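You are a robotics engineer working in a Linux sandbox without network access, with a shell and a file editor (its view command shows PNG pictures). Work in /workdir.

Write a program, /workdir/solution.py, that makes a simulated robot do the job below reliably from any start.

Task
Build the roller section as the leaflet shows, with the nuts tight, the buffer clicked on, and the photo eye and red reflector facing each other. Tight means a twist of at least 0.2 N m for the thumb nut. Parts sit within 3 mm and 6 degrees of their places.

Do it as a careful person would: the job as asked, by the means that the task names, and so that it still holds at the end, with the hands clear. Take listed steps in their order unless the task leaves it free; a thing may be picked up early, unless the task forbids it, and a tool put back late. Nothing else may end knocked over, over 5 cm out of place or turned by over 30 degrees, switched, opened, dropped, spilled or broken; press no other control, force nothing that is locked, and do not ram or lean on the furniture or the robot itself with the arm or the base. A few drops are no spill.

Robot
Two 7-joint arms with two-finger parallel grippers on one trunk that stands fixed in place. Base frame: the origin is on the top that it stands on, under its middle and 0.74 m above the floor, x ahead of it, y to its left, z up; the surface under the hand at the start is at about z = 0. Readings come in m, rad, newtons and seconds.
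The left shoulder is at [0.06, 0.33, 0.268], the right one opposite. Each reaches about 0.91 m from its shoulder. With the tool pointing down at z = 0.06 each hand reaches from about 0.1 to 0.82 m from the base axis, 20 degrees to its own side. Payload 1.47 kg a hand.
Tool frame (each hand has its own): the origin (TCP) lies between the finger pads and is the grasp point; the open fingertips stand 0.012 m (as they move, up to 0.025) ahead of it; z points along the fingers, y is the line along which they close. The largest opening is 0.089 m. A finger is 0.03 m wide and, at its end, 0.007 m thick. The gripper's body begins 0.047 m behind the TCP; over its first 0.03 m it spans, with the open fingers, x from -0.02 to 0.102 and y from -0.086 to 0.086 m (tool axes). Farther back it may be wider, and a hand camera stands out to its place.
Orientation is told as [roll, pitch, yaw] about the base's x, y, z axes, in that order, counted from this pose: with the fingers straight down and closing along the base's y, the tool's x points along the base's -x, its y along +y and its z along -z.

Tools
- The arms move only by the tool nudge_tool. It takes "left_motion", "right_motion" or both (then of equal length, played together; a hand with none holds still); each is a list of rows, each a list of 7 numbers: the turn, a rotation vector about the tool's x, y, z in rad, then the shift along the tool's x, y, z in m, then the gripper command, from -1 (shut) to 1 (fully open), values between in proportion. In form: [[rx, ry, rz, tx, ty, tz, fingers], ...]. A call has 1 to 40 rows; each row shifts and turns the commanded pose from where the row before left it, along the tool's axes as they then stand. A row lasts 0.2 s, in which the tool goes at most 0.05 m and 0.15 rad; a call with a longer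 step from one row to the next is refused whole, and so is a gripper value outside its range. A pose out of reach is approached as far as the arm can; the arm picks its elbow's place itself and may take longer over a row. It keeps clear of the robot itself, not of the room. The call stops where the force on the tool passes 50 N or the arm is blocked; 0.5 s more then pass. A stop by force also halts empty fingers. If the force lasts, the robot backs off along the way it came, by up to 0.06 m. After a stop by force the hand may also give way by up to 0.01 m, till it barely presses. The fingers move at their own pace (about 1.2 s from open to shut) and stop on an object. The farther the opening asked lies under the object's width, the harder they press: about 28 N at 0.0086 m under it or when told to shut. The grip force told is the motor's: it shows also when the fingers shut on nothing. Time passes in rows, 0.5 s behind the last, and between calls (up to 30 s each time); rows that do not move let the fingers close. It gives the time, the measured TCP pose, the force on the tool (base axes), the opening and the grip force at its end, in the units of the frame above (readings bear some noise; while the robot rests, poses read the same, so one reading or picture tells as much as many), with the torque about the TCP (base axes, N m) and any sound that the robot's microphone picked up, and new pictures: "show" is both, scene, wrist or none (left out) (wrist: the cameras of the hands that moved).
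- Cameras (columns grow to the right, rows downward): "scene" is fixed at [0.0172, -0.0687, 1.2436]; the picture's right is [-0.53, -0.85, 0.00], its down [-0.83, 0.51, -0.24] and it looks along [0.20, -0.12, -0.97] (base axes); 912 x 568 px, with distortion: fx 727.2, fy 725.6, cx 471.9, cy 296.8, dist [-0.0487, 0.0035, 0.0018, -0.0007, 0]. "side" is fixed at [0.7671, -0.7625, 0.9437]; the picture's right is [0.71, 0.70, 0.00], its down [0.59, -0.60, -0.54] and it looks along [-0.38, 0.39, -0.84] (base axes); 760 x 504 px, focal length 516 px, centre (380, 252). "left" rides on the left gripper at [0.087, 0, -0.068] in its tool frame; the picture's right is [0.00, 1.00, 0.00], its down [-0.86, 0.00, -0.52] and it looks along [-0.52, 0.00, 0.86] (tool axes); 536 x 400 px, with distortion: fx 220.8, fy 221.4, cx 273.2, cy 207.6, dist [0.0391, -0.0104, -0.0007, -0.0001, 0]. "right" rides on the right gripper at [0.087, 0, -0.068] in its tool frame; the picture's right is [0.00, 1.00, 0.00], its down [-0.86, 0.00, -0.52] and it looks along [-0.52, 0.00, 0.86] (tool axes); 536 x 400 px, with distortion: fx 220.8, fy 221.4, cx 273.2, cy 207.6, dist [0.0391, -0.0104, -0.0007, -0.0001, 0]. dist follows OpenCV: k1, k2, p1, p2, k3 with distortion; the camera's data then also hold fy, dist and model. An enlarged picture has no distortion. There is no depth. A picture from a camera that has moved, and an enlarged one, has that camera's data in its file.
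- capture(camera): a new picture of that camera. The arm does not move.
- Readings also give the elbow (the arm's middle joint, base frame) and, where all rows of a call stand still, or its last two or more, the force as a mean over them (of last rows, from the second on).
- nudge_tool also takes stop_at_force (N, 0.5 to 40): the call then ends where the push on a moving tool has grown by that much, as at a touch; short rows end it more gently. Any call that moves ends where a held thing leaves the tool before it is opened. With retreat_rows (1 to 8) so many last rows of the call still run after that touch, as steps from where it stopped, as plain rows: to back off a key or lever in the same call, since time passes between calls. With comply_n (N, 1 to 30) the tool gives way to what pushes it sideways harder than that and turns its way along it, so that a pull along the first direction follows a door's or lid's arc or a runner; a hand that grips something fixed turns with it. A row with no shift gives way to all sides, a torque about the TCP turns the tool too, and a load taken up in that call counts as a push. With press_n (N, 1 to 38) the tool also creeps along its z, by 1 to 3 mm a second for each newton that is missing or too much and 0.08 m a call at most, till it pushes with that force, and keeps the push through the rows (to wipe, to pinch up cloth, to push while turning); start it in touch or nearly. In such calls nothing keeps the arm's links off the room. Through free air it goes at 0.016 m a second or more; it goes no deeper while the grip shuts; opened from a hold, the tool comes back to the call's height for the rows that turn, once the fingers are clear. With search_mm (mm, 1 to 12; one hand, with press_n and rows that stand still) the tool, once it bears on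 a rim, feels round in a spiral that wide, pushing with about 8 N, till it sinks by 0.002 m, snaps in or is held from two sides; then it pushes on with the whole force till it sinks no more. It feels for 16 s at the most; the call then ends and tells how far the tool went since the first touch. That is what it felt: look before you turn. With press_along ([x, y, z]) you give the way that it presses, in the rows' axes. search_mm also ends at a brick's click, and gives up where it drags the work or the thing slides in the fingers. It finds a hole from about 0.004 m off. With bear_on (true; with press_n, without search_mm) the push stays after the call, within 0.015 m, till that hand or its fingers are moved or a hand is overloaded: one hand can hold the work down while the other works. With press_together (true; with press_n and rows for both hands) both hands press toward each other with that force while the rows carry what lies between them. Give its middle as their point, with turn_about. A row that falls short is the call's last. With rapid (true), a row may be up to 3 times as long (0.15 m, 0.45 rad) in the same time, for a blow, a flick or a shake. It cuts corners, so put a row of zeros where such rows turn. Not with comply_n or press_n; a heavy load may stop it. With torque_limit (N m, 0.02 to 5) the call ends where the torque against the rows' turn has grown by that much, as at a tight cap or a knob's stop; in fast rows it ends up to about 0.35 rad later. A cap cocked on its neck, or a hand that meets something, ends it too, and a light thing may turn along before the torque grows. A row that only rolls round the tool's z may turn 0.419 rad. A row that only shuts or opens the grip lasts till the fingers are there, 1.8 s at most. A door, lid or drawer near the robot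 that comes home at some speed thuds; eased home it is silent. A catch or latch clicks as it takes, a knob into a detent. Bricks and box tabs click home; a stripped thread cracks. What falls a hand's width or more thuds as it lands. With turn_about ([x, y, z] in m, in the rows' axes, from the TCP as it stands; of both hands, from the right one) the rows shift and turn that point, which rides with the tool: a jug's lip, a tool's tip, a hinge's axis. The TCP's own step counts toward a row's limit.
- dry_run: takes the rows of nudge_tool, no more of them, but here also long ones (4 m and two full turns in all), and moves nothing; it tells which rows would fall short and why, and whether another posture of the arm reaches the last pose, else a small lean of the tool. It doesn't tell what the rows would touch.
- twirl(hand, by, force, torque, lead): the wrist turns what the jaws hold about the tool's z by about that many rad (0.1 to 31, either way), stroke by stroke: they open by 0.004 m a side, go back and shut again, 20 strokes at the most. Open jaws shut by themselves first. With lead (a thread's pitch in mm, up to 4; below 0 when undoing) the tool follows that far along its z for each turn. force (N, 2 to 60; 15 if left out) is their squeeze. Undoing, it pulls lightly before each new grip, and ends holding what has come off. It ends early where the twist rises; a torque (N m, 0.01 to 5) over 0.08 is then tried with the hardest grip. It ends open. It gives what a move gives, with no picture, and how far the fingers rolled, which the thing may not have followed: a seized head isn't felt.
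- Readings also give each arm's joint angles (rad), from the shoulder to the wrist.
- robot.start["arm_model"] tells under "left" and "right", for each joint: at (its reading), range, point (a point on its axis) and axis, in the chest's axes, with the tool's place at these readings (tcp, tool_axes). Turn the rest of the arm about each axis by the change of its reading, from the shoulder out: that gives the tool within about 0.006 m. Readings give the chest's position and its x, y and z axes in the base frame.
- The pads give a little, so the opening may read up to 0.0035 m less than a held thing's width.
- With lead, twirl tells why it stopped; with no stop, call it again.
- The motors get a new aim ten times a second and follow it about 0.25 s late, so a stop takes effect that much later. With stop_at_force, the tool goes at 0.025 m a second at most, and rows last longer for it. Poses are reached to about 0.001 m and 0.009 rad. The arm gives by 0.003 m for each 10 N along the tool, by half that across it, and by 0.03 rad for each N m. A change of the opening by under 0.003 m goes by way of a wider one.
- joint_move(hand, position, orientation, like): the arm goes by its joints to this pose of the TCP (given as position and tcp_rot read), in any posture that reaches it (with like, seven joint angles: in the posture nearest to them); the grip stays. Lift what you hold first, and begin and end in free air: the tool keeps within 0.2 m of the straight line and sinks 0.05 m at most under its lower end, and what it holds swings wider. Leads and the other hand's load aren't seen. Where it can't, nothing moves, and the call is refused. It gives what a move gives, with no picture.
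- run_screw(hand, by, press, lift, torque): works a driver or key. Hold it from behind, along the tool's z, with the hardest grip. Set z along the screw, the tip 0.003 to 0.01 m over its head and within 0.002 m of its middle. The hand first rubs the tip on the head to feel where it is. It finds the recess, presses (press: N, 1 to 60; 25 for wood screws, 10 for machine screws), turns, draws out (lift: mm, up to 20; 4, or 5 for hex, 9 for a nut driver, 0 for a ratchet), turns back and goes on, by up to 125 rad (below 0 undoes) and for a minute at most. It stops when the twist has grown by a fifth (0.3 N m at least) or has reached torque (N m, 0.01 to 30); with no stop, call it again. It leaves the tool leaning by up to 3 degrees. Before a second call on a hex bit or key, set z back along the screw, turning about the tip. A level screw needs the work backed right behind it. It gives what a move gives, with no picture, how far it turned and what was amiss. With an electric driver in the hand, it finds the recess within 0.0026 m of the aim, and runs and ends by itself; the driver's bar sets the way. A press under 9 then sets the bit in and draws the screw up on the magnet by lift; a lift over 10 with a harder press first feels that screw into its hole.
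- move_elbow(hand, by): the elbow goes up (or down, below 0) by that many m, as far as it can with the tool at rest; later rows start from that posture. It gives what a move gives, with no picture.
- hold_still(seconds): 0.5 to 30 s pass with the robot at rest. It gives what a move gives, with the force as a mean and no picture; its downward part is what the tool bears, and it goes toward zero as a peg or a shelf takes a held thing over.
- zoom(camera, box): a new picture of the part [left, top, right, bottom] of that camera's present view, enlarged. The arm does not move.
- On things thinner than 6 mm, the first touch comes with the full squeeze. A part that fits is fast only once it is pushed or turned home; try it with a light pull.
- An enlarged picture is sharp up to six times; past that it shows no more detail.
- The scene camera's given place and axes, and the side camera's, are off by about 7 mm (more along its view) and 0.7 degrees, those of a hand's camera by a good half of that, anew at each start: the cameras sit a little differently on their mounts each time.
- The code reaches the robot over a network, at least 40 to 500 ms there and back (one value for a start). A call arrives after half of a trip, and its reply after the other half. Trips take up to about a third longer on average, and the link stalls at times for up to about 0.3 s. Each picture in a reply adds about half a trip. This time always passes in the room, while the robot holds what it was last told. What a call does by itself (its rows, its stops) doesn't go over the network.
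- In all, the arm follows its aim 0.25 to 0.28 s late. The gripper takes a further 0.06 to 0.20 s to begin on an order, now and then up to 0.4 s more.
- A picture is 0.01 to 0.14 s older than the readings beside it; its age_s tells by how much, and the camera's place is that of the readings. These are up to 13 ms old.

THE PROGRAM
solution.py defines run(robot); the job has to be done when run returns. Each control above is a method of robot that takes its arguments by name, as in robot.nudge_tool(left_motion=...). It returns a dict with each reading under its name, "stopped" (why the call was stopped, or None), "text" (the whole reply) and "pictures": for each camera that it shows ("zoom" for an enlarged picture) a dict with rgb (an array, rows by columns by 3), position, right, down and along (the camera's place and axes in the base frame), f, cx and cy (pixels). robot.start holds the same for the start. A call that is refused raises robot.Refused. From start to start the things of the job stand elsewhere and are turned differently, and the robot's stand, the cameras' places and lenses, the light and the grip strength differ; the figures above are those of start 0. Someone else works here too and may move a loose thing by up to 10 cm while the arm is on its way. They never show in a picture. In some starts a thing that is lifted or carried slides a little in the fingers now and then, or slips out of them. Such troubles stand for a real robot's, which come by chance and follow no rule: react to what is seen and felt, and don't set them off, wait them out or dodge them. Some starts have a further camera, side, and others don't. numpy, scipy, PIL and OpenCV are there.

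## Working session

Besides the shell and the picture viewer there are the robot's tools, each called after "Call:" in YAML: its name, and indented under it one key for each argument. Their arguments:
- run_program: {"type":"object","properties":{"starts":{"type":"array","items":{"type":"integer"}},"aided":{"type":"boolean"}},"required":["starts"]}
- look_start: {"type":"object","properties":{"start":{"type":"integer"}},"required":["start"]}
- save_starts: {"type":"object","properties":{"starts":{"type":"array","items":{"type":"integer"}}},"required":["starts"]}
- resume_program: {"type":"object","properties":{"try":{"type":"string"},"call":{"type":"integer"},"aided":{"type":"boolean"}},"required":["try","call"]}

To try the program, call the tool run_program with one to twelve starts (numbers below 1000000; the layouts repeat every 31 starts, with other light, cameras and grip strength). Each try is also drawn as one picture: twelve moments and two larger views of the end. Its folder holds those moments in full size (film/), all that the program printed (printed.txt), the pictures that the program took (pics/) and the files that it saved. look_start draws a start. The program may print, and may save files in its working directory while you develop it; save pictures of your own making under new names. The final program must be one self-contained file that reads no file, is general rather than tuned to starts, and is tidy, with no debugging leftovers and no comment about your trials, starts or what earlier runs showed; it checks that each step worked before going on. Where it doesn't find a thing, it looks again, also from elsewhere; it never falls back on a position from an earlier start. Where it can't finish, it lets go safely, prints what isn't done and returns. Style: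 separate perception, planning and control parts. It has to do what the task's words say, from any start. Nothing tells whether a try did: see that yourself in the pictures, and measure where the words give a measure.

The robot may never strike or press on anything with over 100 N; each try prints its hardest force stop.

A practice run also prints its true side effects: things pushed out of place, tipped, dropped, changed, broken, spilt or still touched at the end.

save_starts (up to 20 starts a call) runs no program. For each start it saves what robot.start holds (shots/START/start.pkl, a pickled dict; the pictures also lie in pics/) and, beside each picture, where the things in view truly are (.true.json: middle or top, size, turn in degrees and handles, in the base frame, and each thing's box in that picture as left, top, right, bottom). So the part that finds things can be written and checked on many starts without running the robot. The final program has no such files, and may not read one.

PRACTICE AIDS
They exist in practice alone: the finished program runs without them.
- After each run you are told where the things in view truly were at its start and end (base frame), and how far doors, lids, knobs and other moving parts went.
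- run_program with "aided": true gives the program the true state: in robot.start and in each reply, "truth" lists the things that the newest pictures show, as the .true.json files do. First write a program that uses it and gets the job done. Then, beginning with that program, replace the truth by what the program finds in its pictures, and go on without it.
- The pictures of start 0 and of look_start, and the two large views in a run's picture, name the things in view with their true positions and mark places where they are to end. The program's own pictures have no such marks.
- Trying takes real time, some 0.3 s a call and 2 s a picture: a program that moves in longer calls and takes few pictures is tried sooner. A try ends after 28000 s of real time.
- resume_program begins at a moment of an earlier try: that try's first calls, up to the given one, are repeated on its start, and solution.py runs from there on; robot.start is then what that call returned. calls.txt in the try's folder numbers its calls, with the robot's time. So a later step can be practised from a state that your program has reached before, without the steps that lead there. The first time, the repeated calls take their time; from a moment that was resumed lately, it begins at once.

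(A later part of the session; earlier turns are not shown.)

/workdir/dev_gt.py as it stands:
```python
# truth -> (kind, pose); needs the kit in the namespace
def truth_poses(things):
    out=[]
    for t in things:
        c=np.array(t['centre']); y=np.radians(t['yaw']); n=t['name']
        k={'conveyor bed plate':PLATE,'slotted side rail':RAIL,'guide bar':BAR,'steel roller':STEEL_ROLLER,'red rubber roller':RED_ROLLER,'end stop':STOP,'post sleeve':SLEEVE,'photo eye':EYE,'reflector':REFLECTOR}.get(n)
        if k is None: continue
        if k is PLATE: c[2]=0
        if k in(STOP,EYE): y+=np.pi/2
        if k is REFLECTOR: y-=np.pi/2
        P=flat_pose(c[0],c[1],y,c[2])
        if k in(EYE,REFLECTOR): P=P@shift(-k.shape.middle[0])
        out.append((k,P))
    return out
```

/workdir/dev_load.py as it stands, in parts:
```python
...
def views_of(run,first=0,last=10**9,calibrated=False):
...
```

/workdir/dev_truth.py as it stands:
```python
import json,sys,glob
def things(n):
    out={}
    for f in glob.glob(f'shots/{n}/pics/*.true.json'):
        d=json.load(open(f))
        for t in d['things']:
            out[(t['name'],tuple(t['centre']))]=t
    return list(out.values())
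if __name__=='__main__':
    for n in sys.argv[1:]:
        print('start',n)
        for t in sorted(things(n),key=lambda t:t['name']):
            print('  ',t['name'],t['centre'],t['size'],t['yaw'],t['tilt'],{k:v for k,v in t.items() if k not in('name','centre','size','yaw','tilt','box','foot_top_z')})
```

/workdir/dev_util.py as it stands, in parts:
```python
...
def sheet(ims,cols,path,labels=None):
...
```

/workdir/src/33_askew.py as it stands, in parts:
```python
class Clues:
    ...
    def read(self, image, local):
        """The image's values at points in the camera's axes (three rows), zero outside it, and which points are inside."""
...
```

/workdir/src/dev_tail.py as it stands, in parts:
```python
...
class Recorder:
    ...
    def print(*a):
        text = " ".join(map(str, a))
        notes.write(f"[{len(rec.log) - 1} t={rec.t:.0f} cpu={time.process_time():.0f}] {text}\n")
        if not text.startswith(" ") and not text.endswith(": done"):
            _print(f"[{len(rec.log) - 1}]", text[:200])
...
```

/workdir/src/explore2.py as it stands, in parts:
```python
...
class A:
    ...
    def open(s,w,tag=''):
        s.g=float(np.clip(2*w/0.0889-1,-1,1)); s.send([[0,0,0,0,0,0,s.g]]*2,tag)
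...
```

Call:
run_program:
  starts: [3,4,8,13,14,15,16,18]
  aided: true

```text
start 3: the program ran to its end; ended at 596 s after 195 calls; force stops 0; side effects: none; picture: runs/018_start3/film.png
truly, at the start (base frame, m): conveyor bed plate middle [0.454, 0.081, 0.046], turned -90.0 degrees; slotted side rail middle [0.443, -0.158, 0.018], turned -2.0 degrees; guide bar middle [0.434, -0.25, 0.009], turned -4.0 degrees; slotted side rail middle [0.363, -0.202, 0.018], turned 1.0 degrees; guide bar middle [0.416, -0.32, 0.009], turned -176.0 degrees; steel roller middle [0.243, 0.155, 0.016], turned -89.0 degrees; steel roller middle [0.31, 0.617, 0.016], turned 39.0 degrees; steel roller middle [0.477, 0.4, 0.022], turned -90.0 degrees; red rubber roller middle [0.384, 0.4, 0.022], turned -90.0 degrees; steel roller middle [0.201, 0.485, 0.016], turned -4.0 degrees; red rubber roller middle [0.431, 0.4, 0.022], turned -90.0 degrees; end stop middle [0.26, 0.53, 0.031], turned -90.0 degrees; post sleeve middle [0.141, 0.018, 0.028], turned -15.0 degrees; post sleeve middle [0.29, 0.148, 0.028], turned -163.0 degrees; photo eye middle [0.121, -0.039, 0.011], turned 117.0 degrees; reflector middle [0.236, -0.041, 0.011], turned -48.0 degrees
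truly, at the end (base frame, m): conveyor bed plate middle [0.453, 0.08, 0.046], turned -90.0 degrees; slotted side rail middle [0.522, 0.096, 0.028], turned 90.0 degrees; guide bar middle [0.523, 0.096, 0.055], turned 90.0 degrees; slotted side rail middle [0.363, -0.202, 0.018], turned 1.0 degrees; guide bar middle [0.363, -0.421, 0.009], turned 157.0 degrees; steel roller middle [0.243, 0.155, 0.016], turned -89.0 degrees; steel roller middle [0.31, 0.617, 0.016], turned 39.0 degrees; steel roller middle [0.477, 0.4, 0.022], turned -90.0 degrees; red rubber roller middle [0.384, 0.4, 0.022], turned -90.0 degrees; steel roller middle [0.201, 0.485, 0.016], turned -4.0 degrees; red rubber roller middle [0.431, 0.4, 0.022], turned -90.0 degrees; end stop middle [0.26, 0.53, 0.031], turned -90.0 degrees; post sleeve middle [0.141, 0.018, 0.028], turned -15.0 degrees; post sleeve middle [0.29, 0.148, 0.028], turned -163.0 degrees; photo eye middle [0.121, -0.039, 0.011], turned 117.0 degrees; reflector middle [0.236, -0.041, 0.011], turned -48.0 degrees
[0] steps [0, 8, 10]
[41] stock lacking: [] weak: []
[74] TEST DROP guide bar [ 0.397 -0.335  0.145] [-0.    0.99 -0.15]
[77] guide bar 1: test drop
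[143] TEST DROP thumb nut [ 0.293 -0.088  0.124] [-0.22  0.96  0.17]
[146] thumb nut 1: test drop
[195] end; done 3 t 596 cpu 83 MB 318

start 4: the program ran to its end; ended at 567 s after 171 calls; force stops 0; side effects: none; picture: runs/018_start4/film.png
truly, at the start (base frame, m): conveyor bed plate middle [0.447, 0.024, 0.046], turned -89.0 degrees; slotted side rail middle [0.394, -0.222, 0.018], turned 3.0 degrees; guide bar middle [0.378, -0.342, 0.009], turned 1.0 degrees; slotted side rail middle [0.387, -0.3, 0.018], turned -2.0 degrees; guide bar middle [0.367, -0.44, 0.009], turned 12.0 degrees; steel roller middle [0.245, 0.3, 0.022], turned -90.0 degrees; steel roller middle [0.338, 0.3, 0.022], turned -90.0 degrees; steel roller middle [0.295, 0.534, 0.016], turned 150.0 degrees; red rubber roller middle [0.384, 0.3, 0.022], turned -90.0 degrees; steel roller middle [0.291, 0.3, 0.022], turned -90.0 degrees; red rubber roller middle [0.491, 0.472, 0.016], turned 76.0 degrees; end stop middle [0.311, 0.43, 0.031], turned -70.0 degrees; post sleeve middle [0.241, 0.165, 0.028], turned 81.0 degrees; post sleeve middle [0.258, 0.022, 0.028], turned 49.0 degrees; photo eye middle [0.268, -0.129, 0.011], turned 16.0 degrees; reflector middle [0.175, 0.05, 0.011], turned -104.0 degrees
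truly, at the end (base frame, m): conveyor bed plate middle [0.445, 0.025, 0.046], turned -89.0 degrees; slotted side rail middle [0.516, 0.043, 0.028], turned 91.0 degrees; guide bar middle [0.378, -0.342, 0.009], turned 1.0 degrees; slotted side rail middle [0.387, -0.3, 0.018], turned -2.0 degrees; guide bar middle [0.515, 0.044, 0.055], turned 91.0 degrees; steel roller middle [0.245, 0.3, 0.022], turned -90.0 degrees; steel roller middle [0.338, 0.3, 0.022], turned -90.0 degrees; steel roller middle [0.295, 0.534, 0.016], turned 150.0 degrees; red rubber roller middle [0.384, 0.3, 0.022], turned -90.0 degrees; steel roller middle [0.291, 0.3, 0.022], turned -90.0 degrees; red rubber roller middle [0.491, 0.472, 0.016], turned 76.0 degrees; end stop middle [0.311, 0.43, 0.031], turned -70.0 degrees; post sleeve middle [0.241, 0.165, 0.028], turned 81.0 degrees; post sleeve middle [0.258, 0.022, 0.028], turned 49.0 degrees; photo eye middle [0.268, -0.129, 0.011], turned 16.0 degrees; reflector middle [0.175, 0.05, 0.011], turned -104.0 degrees
[0] steps [0, 8, 10]
[39] stock lacking: [] weak: []
[74] TEST DROP guide bar [ 0.362 -0.482  0.159] [0.   0.96 0.27]
[77] guide bar 1: test drop
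[171] end; done 3 t 567 cpu 63 MB 282

start 8: the program ran to its end; ended at 423 s after 170 calls; force stops 0; side effects: none; picture: runs/018_start8/film.png
truly, at the start (base frame, m): conveyor bed plate middle [0.437, -0.037, 0.046], turned -89.0 degrees; slotted side rail middle [0.344, -0.257, 0.018], turned -2.0 degrees; guide bar middle [0.36, -0.341, 0.009], turned 0.0 degrees; slotted side rail middle [0.378, -0.306, 0.018], turned -1.0 degrees; guide bar middle [0.351, -0.383, 0.009], turned 177.0 degrees; steel roller middle [0.318, 0.544, 0.016], turned 16.0 degrees; steel roller middle [0.377, 0.292, 0.022], turned -92.0 degrees; steel roller middle [0.516, 0.288, 0.022], turned -92.0 degrees; red rubber roller middle [0.399, 0.415, 0.016], turned -8.0 degrees; steel roller middle [0.33, 0.293, 0.022], turned -92.0 degrees; red rubber roller middle [0.102, 0.172, 0.016], turned -20.0 degrees; end stop middle [0.234, 0.444, 0.031], turned -108.0 degrees; post sleeve middle [0.236, -0.167, 0.028], turned 12.0 degrees; post sleeve middle [0.188, 0.095, 0.028], turned -133.0 degrees; photo eye middle [0.206, -0.004, 0.011], turned -166.0 degrees; reflector middle [0.232, -0.113, 0.011], turned -21.0 degrees
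truly, at the end (base frame, m): conveyor bed plate middle [0.437, -0.037, 0.046], turned -89.0 degrees; slotted side rail middle [0.507, -0.019, 0.028], turned 91.0 degrees; guide bar middle [0.36, -0.341, 0.009], turned 0.0 degrees; slotted side rail middle [0.366, -0.022, 0.028], turned 91.0 degrees; guide bar middle [0.351, -0.383, 0.009], turned 177.0 degrees; steel roller middle [0.422, 0.542, 0.016], turned 23.0 degrees; steel roller middle [0.377, 0.292, 0.022], turned -92.0 degrees; steel roller middle [0.435, 0.094, 0.038], turned 1.0 degrees; red rubber roller middle [0.399, 0.415, 0.016], turned -8.0 degrees; steel roller middle [0.331, 0.293, 0.022], turned -92.0 degrees; red rubber roller middle [0.102, 0.172, 0.016], turned -20.0 degrees; end stop middle [0.234, 0.444, 0.031], turned -108.0 degrees; post sleeve middle [0.236, -0.167, 0.028], turned 12.0 degrees; post sleeve middle [0.188, 0.095, 0.028], turned -133.0 degrees; photo eye middle [0.206, -0.004, 0.011], turned -166.0 degrees; reflector middle [0.232, -0.113, 0.011], turned -21.0 degrees
[0] steps [0, 1, 2]
[41] stock lacking: [] weak: []
[54] TEST DROP side rail [ 0.46  -0.519  0.162] [-0.    0.96  0.26]
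[57] side rail 1: test drop
[93] TEST DROP side rail [ 0.461 -0.517  0.164] [ 0.   1.  -0.1]
[96] side rail 2: test drop
[138] TEST DROP steel roller [0.499 0.522 0.148] [-0.    0.99 -0.11]
[141] steel roller in slot 1: test drop
[170] end; done 3 t 423 cpu 84 MB 244

start 13: the program ran to its end; ended at 542 s after 144 calls; force stops 0; side effects: none; picture: runs/018_start13/film.png
truly, at the start (base frame, m): conveyor bed plate middle [0.441, 0.0, 0.046], turned -87.0 degrees; slotted side rail middle [0.357, -0.218, 0.018], turned 1.0 degrees; guide bar middle [0.43, -0.346, 0.009], turned 3.0 degrees; slotted side rail middle [0.349, -0.273, 0.018], turned -4.0 degrees; guide bar middle [0.541, -0.485, 0.009], turned -1.0 degrees; steel roller middle [0.285, 0.321, 0.022], turned -93.0 degrees; steel roller middle [0.378, 0.316, 0.022], turned -93.0 degrees; steel roller middle [0.44, 0.511, 0.016], turned -145.0 degrees; red rubber roller middle [0.424, 0.313, 0.022], turned -93.0 degrees; steel roller middle [0.331, 0.319, 0.022], turned -93.0 degrees; red rubber roller middle [0.471, 0.311, 0.022], turned -93.0 degrees; end stop middle [0.213, 0.435, 0.031], turned -71.0 degrees; post sleeve middle [0.289, -0.135, 0.028], turned 10.0 degrees; post sleeve middle [0.279, -0.026, 0.028], turned 57.0 degrees; photo eye middle [0.264, -0.092, 0.011], turned 85.0 degrees; reflector middle [0.187, 0.077, 0.011], turned 84.0 degrees
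truly, at the end (base frame, m): conveyor bed plate middle [0.439, -0.001, 0.046], turned -87.0 degrees; slotted side rail middle [0.357, -0.218, 0.018], turned 1.0 degrees; guide bar middle [0.508, 0.018, 0.055], turned 93.0 degrees; slotted side rail middle [0.509, 0.018, 0.028], turned 93.0 degrees; guide bar middle [0.541, -0.485, 0.009], turned -1.0 degrees; steel roller middle [0.285, 0.321, 0.022], turned -93.0 degrees; steel roller middle [0.378, 0.316, 0.022], turned -93.0 degrees; steel roller middle [0.44, 0.511, 0.016], turned -145.0 degrees; red rubber roller middle [0.424, 0.313, 0.022], turned -93.0 degrees; steel roller middle [0.331, 0.319, 0.022], turned -93.0 degrees; red rubber roller middle [0.471, 0.311, 0.022], turned -93.0 degrees; end stop middle [0.213, 0.435, 0.031], turned -71.0 degrees; post sleeve middle [0.289, -0.135, 0.028], turned 10.0 degrees; post sleeve middle [0.279, -0.026, 0.028], turned 57.0 degrees; photo eye middle [0.264, -0.092, 0.011], turned 85.0 degrees; reflector middle [0.187, 0.077, 0.011], turned 84.0 degrees
[0] steps [0, 8, 10]
[41] stock lacking: [] weak: []
[74] TEST DROP guide bar [ 0.361 -0.316  0.143] [-0.   -0.85  0.52]
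[77] guide bar 1: test drop
[144] end; done 3 t 542 cpu 72 MB 329

start 14: the program ran to its end; ended at 763 s after 275 calls; force stops 0; side effects: none; picture: runs/018_start14/film.png
truly, at the start (base frame, m): conveyor bed plate middle [0.445, 0.077, 0.046], turned -90.0 degrees; slotted side rail middle [0.122, -0.125, 0.018], turned -176.0 degrees; guide bar middle [0.464, -0.261, 0.009], turned -179.0 degrees; slotted side rail middle [0.347, -0.196, 0.018], turned 1.0 degrees; guide bar middle [0.408, -0.36, 0.009], turned 3.0 degrees; steel roller middle [0.108, 0.52, 0.016], turned 110.0 degrees; steel roller middle [0.405, 0.391, 0.022], turned -95.0 degrees; steel roller middle [0.571, 0.554, 0.016], turned 31.0 degrees; red rubber roller middle [0.451, 0.387, 0.022], turned -95.0 degrees; steel roller middle [0.359, 0.396, 0.022], turned -95.0 degrees; red rubber roller middle [0.498, 0.383, 0.022], turned -95.0 degrees; end stop middle [0.268, 0.573, 0.031], turned -53.0 degrees; post sleeve middle [0.261, 0.162, 0.028], turned 40.0 degrees; post sleeve middle [0.29, 0.045, 0.028], turned -120.0 degrees; photo eye middle [0.156, -0.007, 0.011], turned -82.0 degrees; reflector middle [0.246, -0.06, 0.011], turned 43.0 degrees
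truly, at the end (base frame, m): conveyor bed plate middle [0.445, 0.076, 0.046], turned -90.0 degrees; slotted side rail middle [0.122, -0.125, 0.018], turned -176.0 degrees; guide bar middle [0.464, -0.261, 0.009], turned -179.0 degrees; slotted side rail middle [0.347, -0.196, 0.018], turned 1.0 degrees; guide bar middle [0.408, -0.36, 0.009], turned 3.0 degrees; steel roller middle [0.108, 0.52, 0.016], turned 110.0 degrees; steel roller middle [0.405, 0.391, 0.022], turned -95.0 degrees; steel roller middle [0.571, 0.554, 0.016], turned 31.0 degrees; red rubber roller middle [0.451, 0.387, 0.022], turned -95.0 degrees; steel roller middle [0.359, 0.396, 0.022], turned -95.0 degrees; red rubber roller middle [0.498, 0.383, 0.022], turned -95.0 degrees; end stop middle [0.445, -0.09, 0.041], turned 90.0 degrees; post sleeve middle [0.261, 0.162, 0.028], turned 40.0 degrees; post sleeve middle [0.544, 0.047, 0.038], turned -180.0 degrees; photo eye middle [0.156, -0.007, 0.011], turned -82.0 degrees; reflector middle [0.54, 0.046, 0.077], turned 90.0 degrees
[0] steps [14, 15, 16, 19]
[41] stock lacking: [] weak: []
[53] TEST DROP end stop [0.421 0.561 0.167] [0.   0.92 0.38]
[56] end stop: test drop
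[145] TEST DROP post sleeve [0.28  0.541 0.14 ] [0.   0.97 0.23]
[148] post sleeve 1: test drop
[215] a reflector is no longer where it was
[240] TEST DROP reflector [ 0.372 -0.003  0.169] [-0. -0.  1.]
[243] reflector: test drop
[275] end; done 4 t 763 cpu 206 MB 354

start 15: the program ran to its end; ended at 1026 s after 392 calls; force stops 0; side effects: none; picture: runs/018_start15/film.png
truly, at the start (base frame, m): conveyor bed plate middle [0.429, -0.23, 0.046], turned -93.0 degrees; slotted side rail middle [0.335, -0.447, 0.018], turned -1.0 degrees; guide bar middle [0.387, -0.58, 0.009], turned 5.0 degrees; slotted side rail middle [0.306, -0.706, 0.018], turned 24.0 degrees; guide bar middle [0.37, -0.502, 0.009], turned 1.0 degrees; steel roller middle [0.145, 0.111, 0.016], turned 119.0 degrees; steel roller middle [0.351, 0.096, 0.022], turned -86.0 degrees; steel roller middle [0.49, 0.105, 0.022], turned -86.0 degrees; red rubber roller middle [0.421, 0.268, 0.016], turned 164.0 degrees; steel roller middle [0.305, 0.093, 0.022], turned -86.0 degrees; red rubber roller middle [0.444, 0.102, 0.022], turned -86.0 degrees; end stop middle [0.257, 0.23, 0.031], turned -91.0 degrees; post sleeve middle [0.279, -0.255, 0.028], turned -110.0 degrees; post sleeve middle [0.209, -0.29, 0.028], turned -110.0 degrees; photo eye middle [0.207, -0.203, 0.011], turned 29.0 degrees; reflector middle [0.073, -0.087, 0.011], turned 131.0 degrees
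truly, at the end (base frame, m): conveyor bed plate middle [0.429, -0.23, 0.046], turned -93.0 degrees; slotted side rail middle [0.5, -0.219, 0.028], turned 87.0 degrees; guide bar middle [0.387, -0.58, 0.009], turned 5.0 degrees; slotted side rail middle [0.306, -0.706, 0.018], turned 24.0 degrees; guide bar middle [0.37, -0.502, 0.009], turned 1.0 degrees; steel roller middle [0.145, 0.111, 0.016], turned 119.0 degrees; steel roller middle [0.351, 0.096, 0.022], turned -86.0 degrees; steel roller middle [0.49, 0.105, 0.022], turned -86.0 degrees; red rubber roller middle [0.421, 0.268, 0.016], turned 164.0 degrees; steel roller middle [0.305, 0.093, 0.022], turned -86.0 degrees; red rubber roller middle [0.444, 0.102, 0.022], turned -86.0 degrees; end stop middle [0.257, 0.23, 0.031], turned -91.0 degrees; post sleeve middle [0.33, -0.255, 0.038], turned 87.0 degrees; post sleeve middle [0.209, -0.29, 0.028], turned -110.0 degrees; photo eye middle [0.337, -0.255, 0.077], turned -94.0 degrees; reflector middle [0.073, -0.087, 0.011], turned 131.0 degrees
[0] steps [17, 18, 0]
[41] stock lacking: [] weak: []
[53] TEST DROP post sleeve [0.52  0.34  0.162] [-0.   -0.93  0.38]
[56] post sleeve 2: test drop
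[344] TEST DROP photo eye [0.521 0.34  0.155] [-0.   -0.98 -0.19]
[347] photo eye: test drop
[392] end; done 3 t 1026 cpu 323 MB 313

start 16: the program ran to its end; ended at 572 s after 213 calls; force stops 0; side effects: none; picture: runs/018_start16/film.png
truly, at the start (base frame, m): conveyor bed plate middle [0.442, -0.031, 0.046], turned -91.0 degrees; slotted side rail middle [0.345, -0.256, 0.018], turned 2.0 degrees; guide bar middle [0.335, -0.361, 0.009], turned 177.0 degrees; slotted side rail middle [0.33, -0.312, 0.018], turned -1.0 degrees; guide bar middle [0.35, -0.436, 0.009], turned -167.0 degrees; steel roller middle [0.469, 0.524, 0.016], turned -10.0 degrees; steel roller middle [0.331, 0.324, 0.022], turned -89.0 degrees; steel roller middle [0.47, 0.327, 0.022], turned -89.0 degrees; red rubber roller middle [0.377, 0.325, 0.022], turned -89.0 degrees; steel roller middle [0.065, 0.139, 0.016], turned 82.0 degrees; red rubber roller middle [0.424, 0.326, 0.022], turned -89.0 degrees; end stop middle [0.289, 0.485, 0.031], turned -71.0 degrees; post sleeve middle [0.182, -0.212, 0.028], turned -163.0 degrees; post sleeve middle [0.276, -0.015, 0.028], turned 82.0 degrees; photo eye middle [0.221, 0.128, 0.011], turned -171.0 degrees; reflector middle [0.171, -0.067, 0.011], turned 26.0 degrees
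truly, at the end (base frame, m): conveyor bed plate middle [0.442, -0.031, 0.046], turned -91.0 degrees; slotted side rail middle [0.341, -0.579, 0.018], turned 0.0 degrees; guide bar middle [0.335, -0.361, 0.009], turned 177.0 degrees; slotted side rail middle [0.512, -0.015, 0.028], turned 89.0 degrees; guide bar middle [0.35, -0.436, 0.009], turned -167.0 degrees; steel roller middle [0.469, 0.524, 0.016], turned -10.0 degrees; steel roller middle [0.331, 0.324, 0.022], turned -89.0 degrees; steel roller middle [0.469, 0.327, 0.022], turned -88.0 degrees; red rubber roller middle [0.377, 0.325, 0.022], turned -89.0 degrees; steel roller middle [0.065, 0.139, 0.016], turned 82.0 degrees; red rubber roller middle [0.424, 0.326, 0.022], turned -89.0 degrees; end stop middle [0.289, 0.485, 0.031], turned -71.0 degrees; post sleeve middle [0.182, -0.212, 0.028], turned -163.0 degrees; post sleeve middle [0.344, -0.059, 0.038], turned -1.0 degrees; photo eye middle [0.35, -0.06, 0.077], turned 89.0 degrees; reflector middle [0.171, -0.067, 0.011], turned 26.0 degrees
[0] steps [17, 18, 0]
[43] stock lacking: [] weak: []
[78] TEST DROP photo eye [0.562 0.421 0.152] [0.95 0.   0.3 ]
[81] photo eye: test drop
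[182] TEST DROP side rail [ 0.42  -0.576  0.147] [ 0.   -1.   -0.05]
[185] side rail 1: test drop
[213] end; done 3 t 572 cpu 202 MB 351

start 18: the program ran to its end; ended at 1239 s after 401 calls; force stops 0; side effects: none; picture: runs/018_start18/film.png
truly, at the start (base frame, m): conveyor bed plate middle [0.398, -0.027, 0.046], turned -89.0 degrees; slotted side rail middle [0.336, -0.243, 0.018], turned -2.0 degrees; guide bar middle [0.474, -0.365, 0.009], turned 6.0 degrees; slotted side rail middle [0.378, -0.307, 0.018], turned 0.0 degrees; guide bar middle [0.419, -0.468, 0.009], turned -12.0 degrees; steel roller middle [0.111, 0.096, 0.016], turned -114.0 degrees; steel roller middle [0.268, 0.384, 0.016], turned -180.0 degrees; steel roller middle [0.498, 0.299, 0.022], turned -89.0 degrees; red rubber roller middle [0.405, 0.297, 0.022], turned -89.0 degrees; steel roller middle [0.396, 0.535, 0.016], turned 165.0 degrees; red rubber roller middle [0.452, 0.298, 0.022], turned -89.0 degrees; end stop middle [0.276, 0.44, 0.031], turned -65.0 degrees; post sleeve middle [0.227, -0.198, 0.028], turned -140.0 degrees; post sleeve middle [0.118, -0.211, 0.028], turned 88.0 degrees; photo eye middle [0.223, -0.077, 0.011], turned 30.0 degrees; reflector middle [0.239, -0.021, 0.011], turned -170.0 degrees
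truly, at the end (base frame, m): conveyor bed plate middle [0.392, -0.022, 0.046], turned -87.0 degrees; slotted side rail middle [0.461, -0.001, 0.028], turned 93.0 degrees; guide bar middle [0.474, -0.365, 0.009], turned 6.0 degrees; slotted side rail middle [0.32, -0.009, 0.028], turned -87.0 degrees; guide bar middle [0.419, -0.468, 0.009], turned -12.0 degrees; steel roller middle [0.111, 0.096, 0.016], turned -114.0 degrees; steel roller middle [0.268, 0.384, 0.016], turned -180.0 degrees; steel roller middle [0.498, 0.299, 0.022], turned -89.0 degrees; red rubber roller middle [0.405, 0.297, 0.022], turned -89.0 degrees; steel roller middle [0.384, 0.11, 0.045], turned -177.0 degrees; red rubber roller middle [0.452, 0.298, 0.022], turned -89.0 degrees; end stop middle [0.276, 0.44, 0.031], turned -65.0 degrees; post sleeve middle [0.227, -0.198, 0.028], turned -140.0 degrees; post sleeve middle [0.118, -0.211, 0.028], turned 88.0 degrees; photo eye middle [0.223, -0.077, 0.011], turned 30.0 degrees; reflector middle [0.239, -0.021, 0.011], turned -170.0 degrees
[0] steps [0, 1, 2]
[41] stock lacking: [] weak: []
[55] TEST DROP side rail [ 0.42  -0.581  0.153] [-0.   -0.99 -0.17]
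[58] side rail 1: test drop
[79] side rail 1: the side rail has slipped out of the fingers
[80] side rail 1: the right arm did not get where it should (stopped in row 1 (right hand): the held thing left the tool; the commanded pose is now the measured one)
[154] TEST DROP side rail [0.438 0.057 0.313] [0.25 0.92 0.29]
[157] side rail 2: test drop
[284] TEST DROP steel roller [0.501 0.544 0.147] [ 0.   -0.98 -0.19]
[287] steel roller in slot 1: test drop
[401] end; done 3 t 1239 cpu 170 MB 369
```

```bash
cd /workdir; tail -3 /tmp/watch.txt; sort -k3 -n /tmp/watch.txt | head -1; cut -c1-210 runs/018_start18/notes.txt
```

```text
[0 t=0 cpu=2]  env {'OPENBLAS_NUM_THREADS': '1', 'OMP_NUM_THREADS': '1'}
[0 t=0 cpu=2] steps [0, 1, 2]
[41 t=109 cpu=34] stock lacking: [] weak: []
[47 t=155 cpu=39]   near side rail 0.92 [np.float64(0.81)] [-0.5  0.3]
[52 t=167 cpu=39]  picked side rail right final cost 0.8 lean 0 at [ 0.377 -0.306  0.018] width 16.0
[55 t=174 cpu=40] TEST DROP side rail [ 0.42  -0.581  0.153] [-0.   -0.99 -0.17]
[58 t=179 cpu=40] side rail 1: test drop
[61 t=185 cpu=41]   in hand side rail 0.59 -0.2 -0.4 -0.1
[72 t=213 cpu=46]   near side rail 0.88 [np.float64(0.9)] [-0.   0.4]
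[78 t=226 cpu=46]  picked side rail right final cost 1.3 lean 0 at [ 0.341 -0.577  0.018] width 15.9
[79 t=231 cpu=46] side rail 1: the side rail has slipped out of the fingers
[80 t=232 cpu=46] side rail 1: the right arm did not get where it should (stopped in row 1 (right hand): the held thing left the tool; the commanded pose is now the measured one)
[85 t=243 cpu=50]   near side rail 0.93 [np.float64(0.79)] [-0.4  0.2]
[91 t=256 cpu=50]  picked side rail right final cost 2.6 lean 0 at [ 0.336 -0.243  0.018] width 15.9
[93 t=260 cpu=50]   in hand side rail 0.66 -0.5 0.5 -0.8
[94 t=260 cpu=51]   plate 0.89 [-0.3  0.2]
[98 t=287 cpu=51]   seat side rail 3.2 1.6 aside 10.7 [-0.2 -0.4] 
[100 t=290 cpu=51]   in hand side rail 0.67 -2.5 2.4 2.5
[101 t=290 cpu=51]   plate 0.86 [ 0.2 -0.3]
[106 t=306 cpu=51]   seat side rail 41.5 -0.9 aside 1.1 [ 0.9 -0.2] 
[109 t=310 cpu=51]   verify 0.93 [-0.1 -0.5  1.5] -0.2
[109 t=310 cpu=51] side rail 1: done
[134 t=362 cpu=52]   plate 0.82 [-0.1  0.2]
[140 t=401 cpu=86]   found side rail [(0.89, False, [425.0, -5.0, 18.0], [0.0, 1.0, -0.0]), (0.83, False, [425.0, -5.0, 18.0], [0.0, 1.0, -0.0])]
[145 t=423 cpu=87]   near side rail 0.95 [np.float64(0.68)] [-0.3 -0.4]
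[153 t=439 cpu=87]  picked side rail left handover cost 5.8 lean 0 at [ 0.425 -0.005  0.018] width 35.9
[154 t=442 cpu=87] TEST DROP side rail [0.438 0.057 0.313] [0.25 0.92 0.29]
[157 t=448 cpu=87] side rail 2: test drop
[163 t=460 cpu=88]   plate 0.68 [-0.5 -0.2]
[169 t=488 cpu=112]   found side rail [(0.8, True, [461.0, 78.0, 65.0], [0.0, -0.01, 1.0]), (0.76, True, [462.0, 78.0, 65.0], [0.0, 0.0, 1.0])]
[174 t=508 cpu=116]   near side rail 0.8 [np.float64(0.78)] [-0.1 -0.4]
[178 t=518 cpu=116]  picked side rail left detour cost 0.2 lean 0 at [0.462 0.077 0.065] width 16.0
[180 t=523 cpu=117]   in hand side rail 0.69 -0.5 2.1 -0.1
[196 t=569 cpu=139]   found side rail [(0.81, False, [601.0, 420.0, 18.0], [0.0, -0.0, -1.0]), (0.8, False, [601.0, 420.0, 18.0], [0.0, 0.0, -1.0])]
[201 t=586 cpu=140]   near side rail 0.99 [np.float64(0.69)] [ 0.5 -0.3]
[206 t=598 cpu=140]  picked side rail left handover cost 2.6 lean 0 at [0.601 0.42  0.018] width 15.9
[208 t=603 cpu=141]   in hand side rail 0.56 0.0 0.2 0.2
[221 t=638 cpu=142]   in hand side rail 0.44 2.7 -0.1 -0.1
[230 t=660 cpu=143]   near side rail 0.63 [np.float64(0.95)] [-0.2 -0.2]
[234 t=670 cpu=143]  picked side rail right handover cost 3.7 lean 0 at [ 0.261 -0.581  0.008] width 36.0
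[236 t=677 cpu=144]   in hand side rail 0.48 1.3 3.1 2.6
[247 t=708 cpu=145]   in hand side rail 0.5 1.2 -0.4 0.1
[256 t=727 cpu=147]   near side rail 0.77 [np.float64(0.8)] [-0.1 -0.4]
[261 t=739 cpu=147]  picked side rail left final cost 1.1 lean 0 at [0.6   0.423 0.018] width 16.0
[263 t=746 cpu=148]   in hand side rail 0.51 -0.1 -0.0 -0.1
[264 t=746 cpu=148]   plate 0.76 [-0.5  0.1]
[268 t=763 cpu=148]   seat side rail 52.1 -0.1 aside 1.0 [-0.2 -0.7] 
[271 t=767 cpu=148]   verify 0.77 [0.8 0.7 1.4] -0.1
[271 t=767 cpu=148] side rail 2: done
[276 t=780 cpu=153]   near steel roller 0.84 [np.float64(1.0)] [-0.  -0.1]
[281 t=792 cpu=153]  picked steel roller left final cost 0.1 lean 0 at [0.397 0.535 0.016] width 31.8
[284 t=797 cpu=154] TEST DROP steel roller [0.501 0.544 0.147] [ 0.   -0.98 -0.19]
[287 t=803 cpu=154] steel roller in slot 1: test drop
[290 t=809 cpu=156]   in hand steel roller 0.46 -6.8 -13.2 16.3
[306 t=850 cpu=162]   found steel roller [(0.77, False, [287.0, 547.0, 16.0], [-0.0, 0.0, 1.0]), (0.92, False, [287.0, 546.0, 16.0], [-0.0, -0.0, 1.0])]
[311 t=860 cpu=166]   near steel roller 0.9 [np.float64(1.0)] [0.1 0.3]
[315 t=870 cpu=166]  picked steel roller left final cost 0.4 lean 0 at [0.287 0.547 0.016] width 31.5
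[317 t=874 cpu=166]   in hand steel roller 1.13 0.4 -0.6 -0.2
[318 t=874 cpu=166]   plate 0.68 [-0.  -0.8]
[325 t=904 cpu=166]   seat steel roller 6.4 5.5 aside 2.4 [-0.6  1.5] 
[327 t=923 cpu=166]   seat steel roller 5.4 4.8 aside 5.5 [-1.8  1.1] 
[329 t=942 cpu=166]   seat steel roller 4.8 4.1 aside 9.8 [-2.8  3.5] 
[332 t=946 cpu=167]   in hand steel roller 1.0 0.7 -1.6 -3.9
[333 t=946 cpu=167]   plate 0.61 [-0.5  0.4]
[340 t=975 cpu=167]   seat steel roller 3.8 3.3 aside 3.1 [0.8 2.2] 
[342 t=994 cpu=167]   seat steel roller 3.3 2.9 aside 3.7 [-2.9  0.7] 
[344 t=1013 cpu=167]   seat steel roller 2.9 2.2 aside 5.6 [-3.   0.8] 
[347 t=1017 cpu=167]   in hand steel roller 1.06 1.6 -4.3 -9.2
[348 t=1017 cpu=168]   plate 0.64 [-1.8  1.9]
[352 t=1030 cpu=168]   seat steel roller 17.7 9.6 aside 1.9 [0.3 1.5] 
[354 t=1049 cpu=168]   seat steel roller 9.4 5.0 aside 9.2 [-1.2 -4. ] 
[356 t=1051 cpu=168]   in hand steel roller 1.01 1.8 -0.7 -2.4
[357 t=1051 cpu=168]   plate 0.66 [-0.  0.]
[362 t=1078 cpu=168]   seat steel roller 5.0 4.2 aside 4.1 [-1.1  0.5] 
[364 t=1097 cpu=168]   seat steel roller 4.2 3.5 aside 5.1 [-2.   0.9] 
[366 t=1116 cpu=168]   seat steel roller 3.6 2.8 aside 1.0 [1.1 0.2] 
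[368 t=1118 cpu=169]   in hand steel roller 1.12 2.7 -3.2 -6.7
[369 t=1118 cpu=169]   plate 0.52 [-0.5  0.3]
[376 t=1140 cpu=169]   seat steel roller 5.5 4.9 aside 3.8 [-2.1  1.1] 
[378 t=1159 cpu=169]   seat steel roller 4.8 4.4 aside 8.9 [-3.4  2.5] 
[380 t=1161 cpu=169]   in hand steel roller 0.95 1.8 -0.1 -2.7
[381 t=1161 cpu=169]   plate 0.78 [-1.2  0.6]
[388 t=1191 cpu=169]   seat steel roller 4.3 4.2 aside 4.7 [-2.6 -1.5] 
[390 t=1210 cpu=169]   seat steel roller 3.9 3.5 aside 8.6 [-6.3 -1. ] 
[393 t=1214 cpu=170]   in hand steel roller 0.9 2.0 1.2 -4.2
[394 t=1214 cpu=170]   plate 0.76 [-2.8  1.7]
[397 t=1228 cpu=170]   seat steel roller 3.5 3.4 aside 3.2 [-1.1 -1.9] 
[400 t=1232 cpu=170]   verify 0.65 [-2.1 -0.5  2.8] -0.4
[400 t=1232 cpu=170] steel roller in slot 1: done
[401 t=1239 cpu=170] end; done 3 t 1239 cpu 170 MB 369tail: cannot open '/tmp/watch.txt' for reading: No such file or directory
sort: cannot read: /tmp/watch.txt: No such file or directory
```

View /workdir/runs/018_start18/film.png

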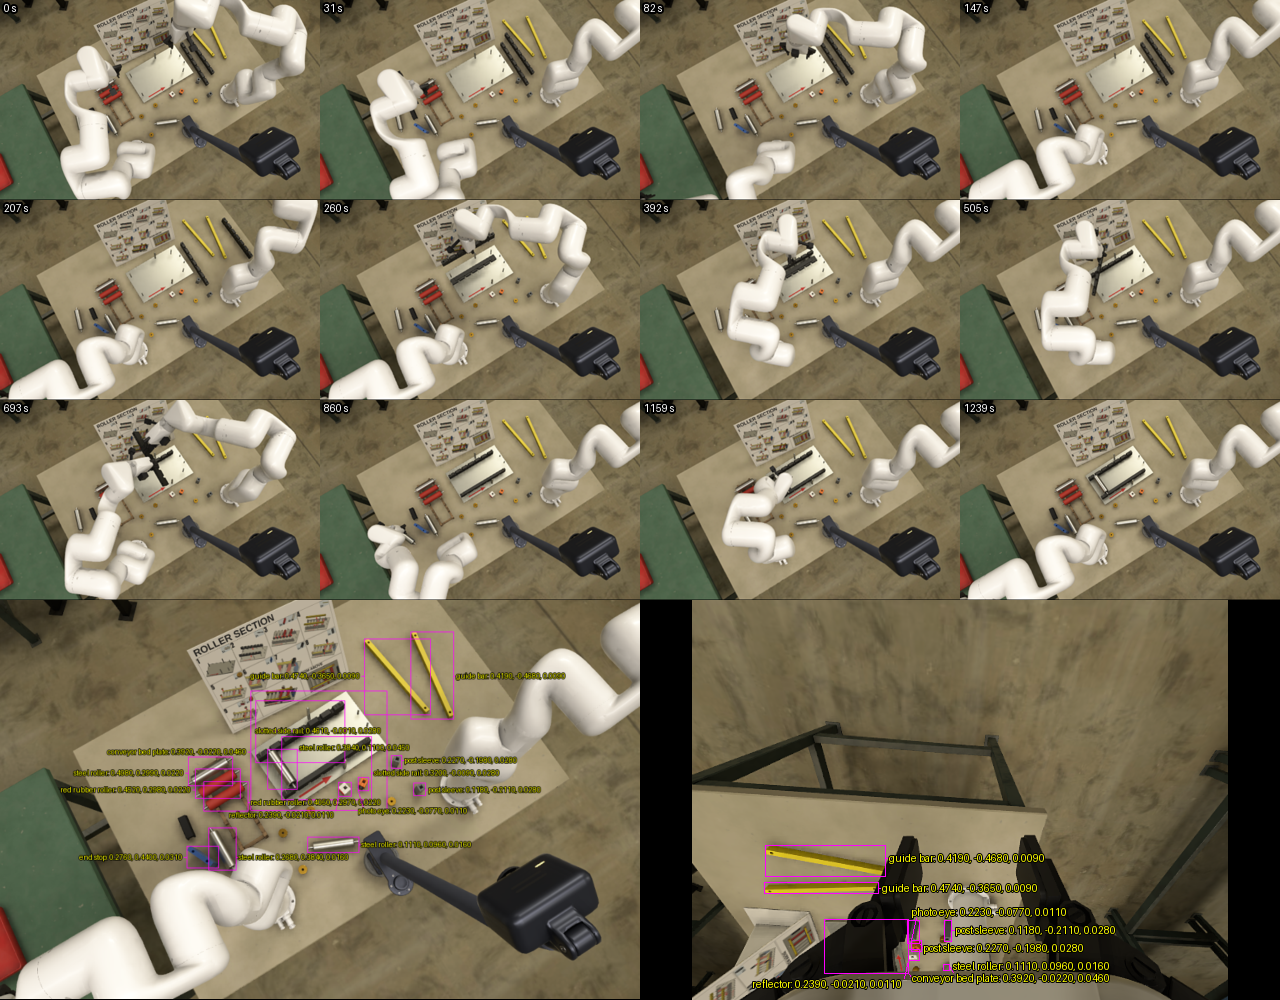

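```bash
cd /workdir; ls -la dev_watch.sh; head -1 dev_watch.sh; which bash setsid awk; cat > /tmp/v.py <<'EOF'
exec(open('dev_load.py').read())
cams,V=views_of('018_start18',160,400,True)
print([v.n for v in V])
pick=[v for v in V if v.n in (165,167,169,192,194,196,201,271,400)]
for v in pick: print(v.n,[(t['name'][:12],t.get('middle'),t.get('turn'),{k:t[k] for k in t if k not in('name','middle','turn','box','size')}) for t in v.truth if 'rail' in t['name']])
sheet([v.rgb for v in pick],'/tmp/s.png',3)
EOF
./py /tmp/v.py 2>&1 | cut -c1-330; grep -n "def sheet" -A8 dev_util.py
```

```text
-rwxr-xr-x 1 agent agent 469 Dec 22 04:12 dev_watch.sh
#!/bin/bash
/bin/bash
/bin/awk
[161, 163, 165, 167, 169, 172, 174, 180, 186, 188, 190, 192, 194, 196, 199, 201, 208, 221, 228, 230, 236, 247, 254, 256, 263, 264, 271, 274, 276, 290, 296, 298, 300, 302, 304, 306, 309, 311, 317, 318, 332, 333, 347, 348, 356, 357, 368, 369, 380, 381, 393, 394, 400]
165 [('slotted side', None, None, {'centre': [0.467, -0.009, 0.028], 'yaw': 91.0, 'tilt': 0, 'foot_top_z': [0.01, 0.046]}), ('slotted side', None, None, {'centre': [0.462, 0.077, 0.064], 'yaw': 139.0, 'tilt': 0, 'foot_top_z': [0.046, 0.082]})]
167 [('slotted side', None, None, {'centre': [0.467, -0.009, 0.028], 'yaw': 91.0, 'tilt': 0, 'foot_top_z': [0.01, 0.046]}), ('slotted side', None, None, {'centre': [0.462, 0.077, 0.064], 'yaw': 139.0, 'tilt': 0, 'foot_top_z': [0.046, 0.082]})]
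169 [('slotted side', None, None, {'centre': [0.467, -0.009, 0.028], 'yaw': 91.0, 'tilt': 0, 'foot_top_z': [0.01, 0.046]}), ('slotted side', None, None, {'centre': [0.462, 0.077, 0.064], 'yaw': 139.0, 'tilt': 0, 'foot_top_z': [0.046, 0.082]})]
192 [('slotted side', None, None, {'centre': [0.467, -0.009, 0.028], 'yaw': 91.0, 'tilt': 0, 'foot_top_z': [0.01, 0.046]}), ('slotted side', None, None, {'centre': [0.601, 0.42, 0.018], 'yaw': -90.0, 'tilt': 0, 'foot_top_z': [0.0, 0.036]})]
194 [('slotted side', None, None, {'centre': [0.467, -0.009, 0.028], 'yaw': 91.0, 'tilt': 0, 'foot_top_z': [0.01, 0.046]}), ('slotted side', None, None, {'centre': [0.601, 0.42, 0.018], 'yaw': -90.0, 'tilt': 0, 'foot_top_z': [0.0, 0.036]})]
196 [('slotted side', None, None, {'centre': [0.467, -0.009, 0.028], 'yaw': 91.0, 'tilt': 0, 'foot_top_z': [0.01, 0.046]}), ('slotted side', None, None, {'centre': [0.601, 0.42, 0.018], 'yaw': -90.0, 'tilt': 0, 'foot_top_z': [0.0, 0.036]})]
201 [('slotted side', None, None, {'centre': [0.467, -0.009, 0.028], 'yaw': 91.0, 'tilt': 0, 'foot_top_z': [0.01, 0.046]}), ('slotted side', None, None, {'centre': [0.601, 0.42, 0.018], 'yaw': -90.0, 'tilt': 0, 'foot_top_z': [0.0, 0.036]})]
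271 [('slotted side', None, None, {'centre': [0.467, -0.009, 0.028], 'yaw': 91.0, 'tilt': 0, 'foot_top_z': [0.01, 0.046]}), ('slotted side', None, None, {'centre': [0.328, -0.01, 0.028], 'yaw': -89.0, 'tilt': 180, 'foot_top_z': [0.01, 0.046]})]
400 [('slotted side', None, None, {'centre': [0.461, -0.001, 0.028], 'yaw': 93.0, 'tilt': 0, 'foot_top_z': [0.01, 0.046]}), ('slotted side', None, None, {'centre': [0.32, -0.009, 0.028], 'yaw': -87.0, 'tilt': 180, 'foot_top_z': [0.01, 0.046]})]
Traceback (most recent call last):
  File "/tmp/v.py", line 6, in <module>
    sheet([v.rgb for v in pick],'/tmp/s.png',3)
    ~~~~~^^^^^^^^^^^^^^^^^^^^^^^^^^^^^^^^^^^^^^
  File "/workdir/dev_util.py", line 23, in sheet
    rows=(len(ims)+cols-1)//cols
          ~~~~~~~~^~~~~
TypeError: unsupported operand type(s) for +: 'int' and 'str'
21:def sheet(ims,cols,path,labels=None):
22-    H=max(i.shape[0] for i in ims);W=max(i.shape[1] for i in ims)
23-    rows=(len(ims)+cols-1)//cols
24-    o=np.zeros((rows*H,cols*W,3),np.uint8)
25-    for k,i in enumerate(ims):
26-        if i.ndim==2: i=np.dstack([i]*3)
27-        i=np.ascontiguousarray(i).astype(np.uint8)
28-        if labels: cv2.putText(i,str(labels[k]),(3,16),cv2.FONT_HERSHEY_SIMPLEX,0.55,(0,255,255),2)
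29-        o[(k//cols)*H:(k//cols)*H+i.shape[0],(k%cols)*W:(k%cols)*W+i.shape[1]]=iwhich: no setsid in (/usr/local/sbin:/usr/local/bin:/usr/sbin:/usr/bin:/sbin:/bin)
```

View /tmp/s.png

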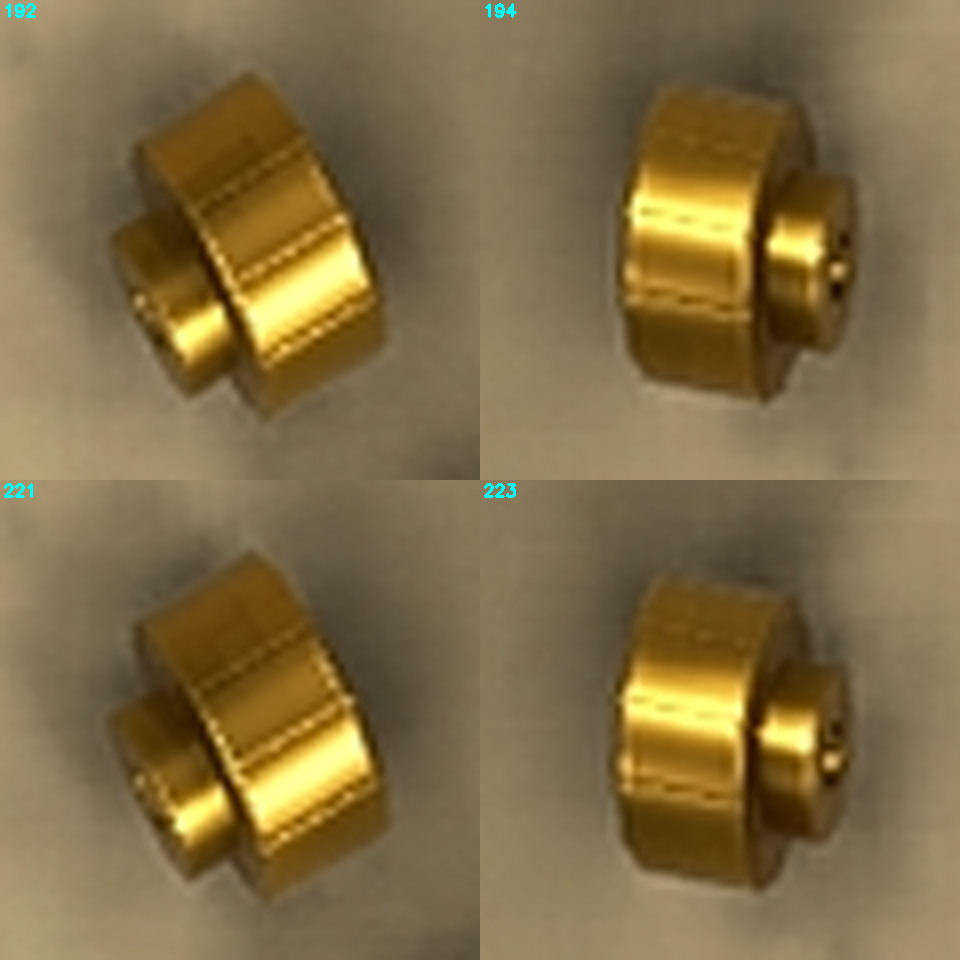

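```bash
cd /workdir; (nohup ./dev_watch.sh >/dev/null 2>&1 &); cat > /tmp/v.py <<'EOF'
exec(open('dev_load.py').read())
cams,V=views_of('018_start18',160,400,True)
pick=[v for v in V if v.n in (165,167,192,194,196,201,230,271,264)]
sheet([v.rgb for v in pick],3,'/tmp/s.png',[v.n for v in pick])
EOF
./py /tmp/v.py; sleep 1; cat /tmp/watch.txt
```

```text
04:45:26 avail 3623 load 0.14
```

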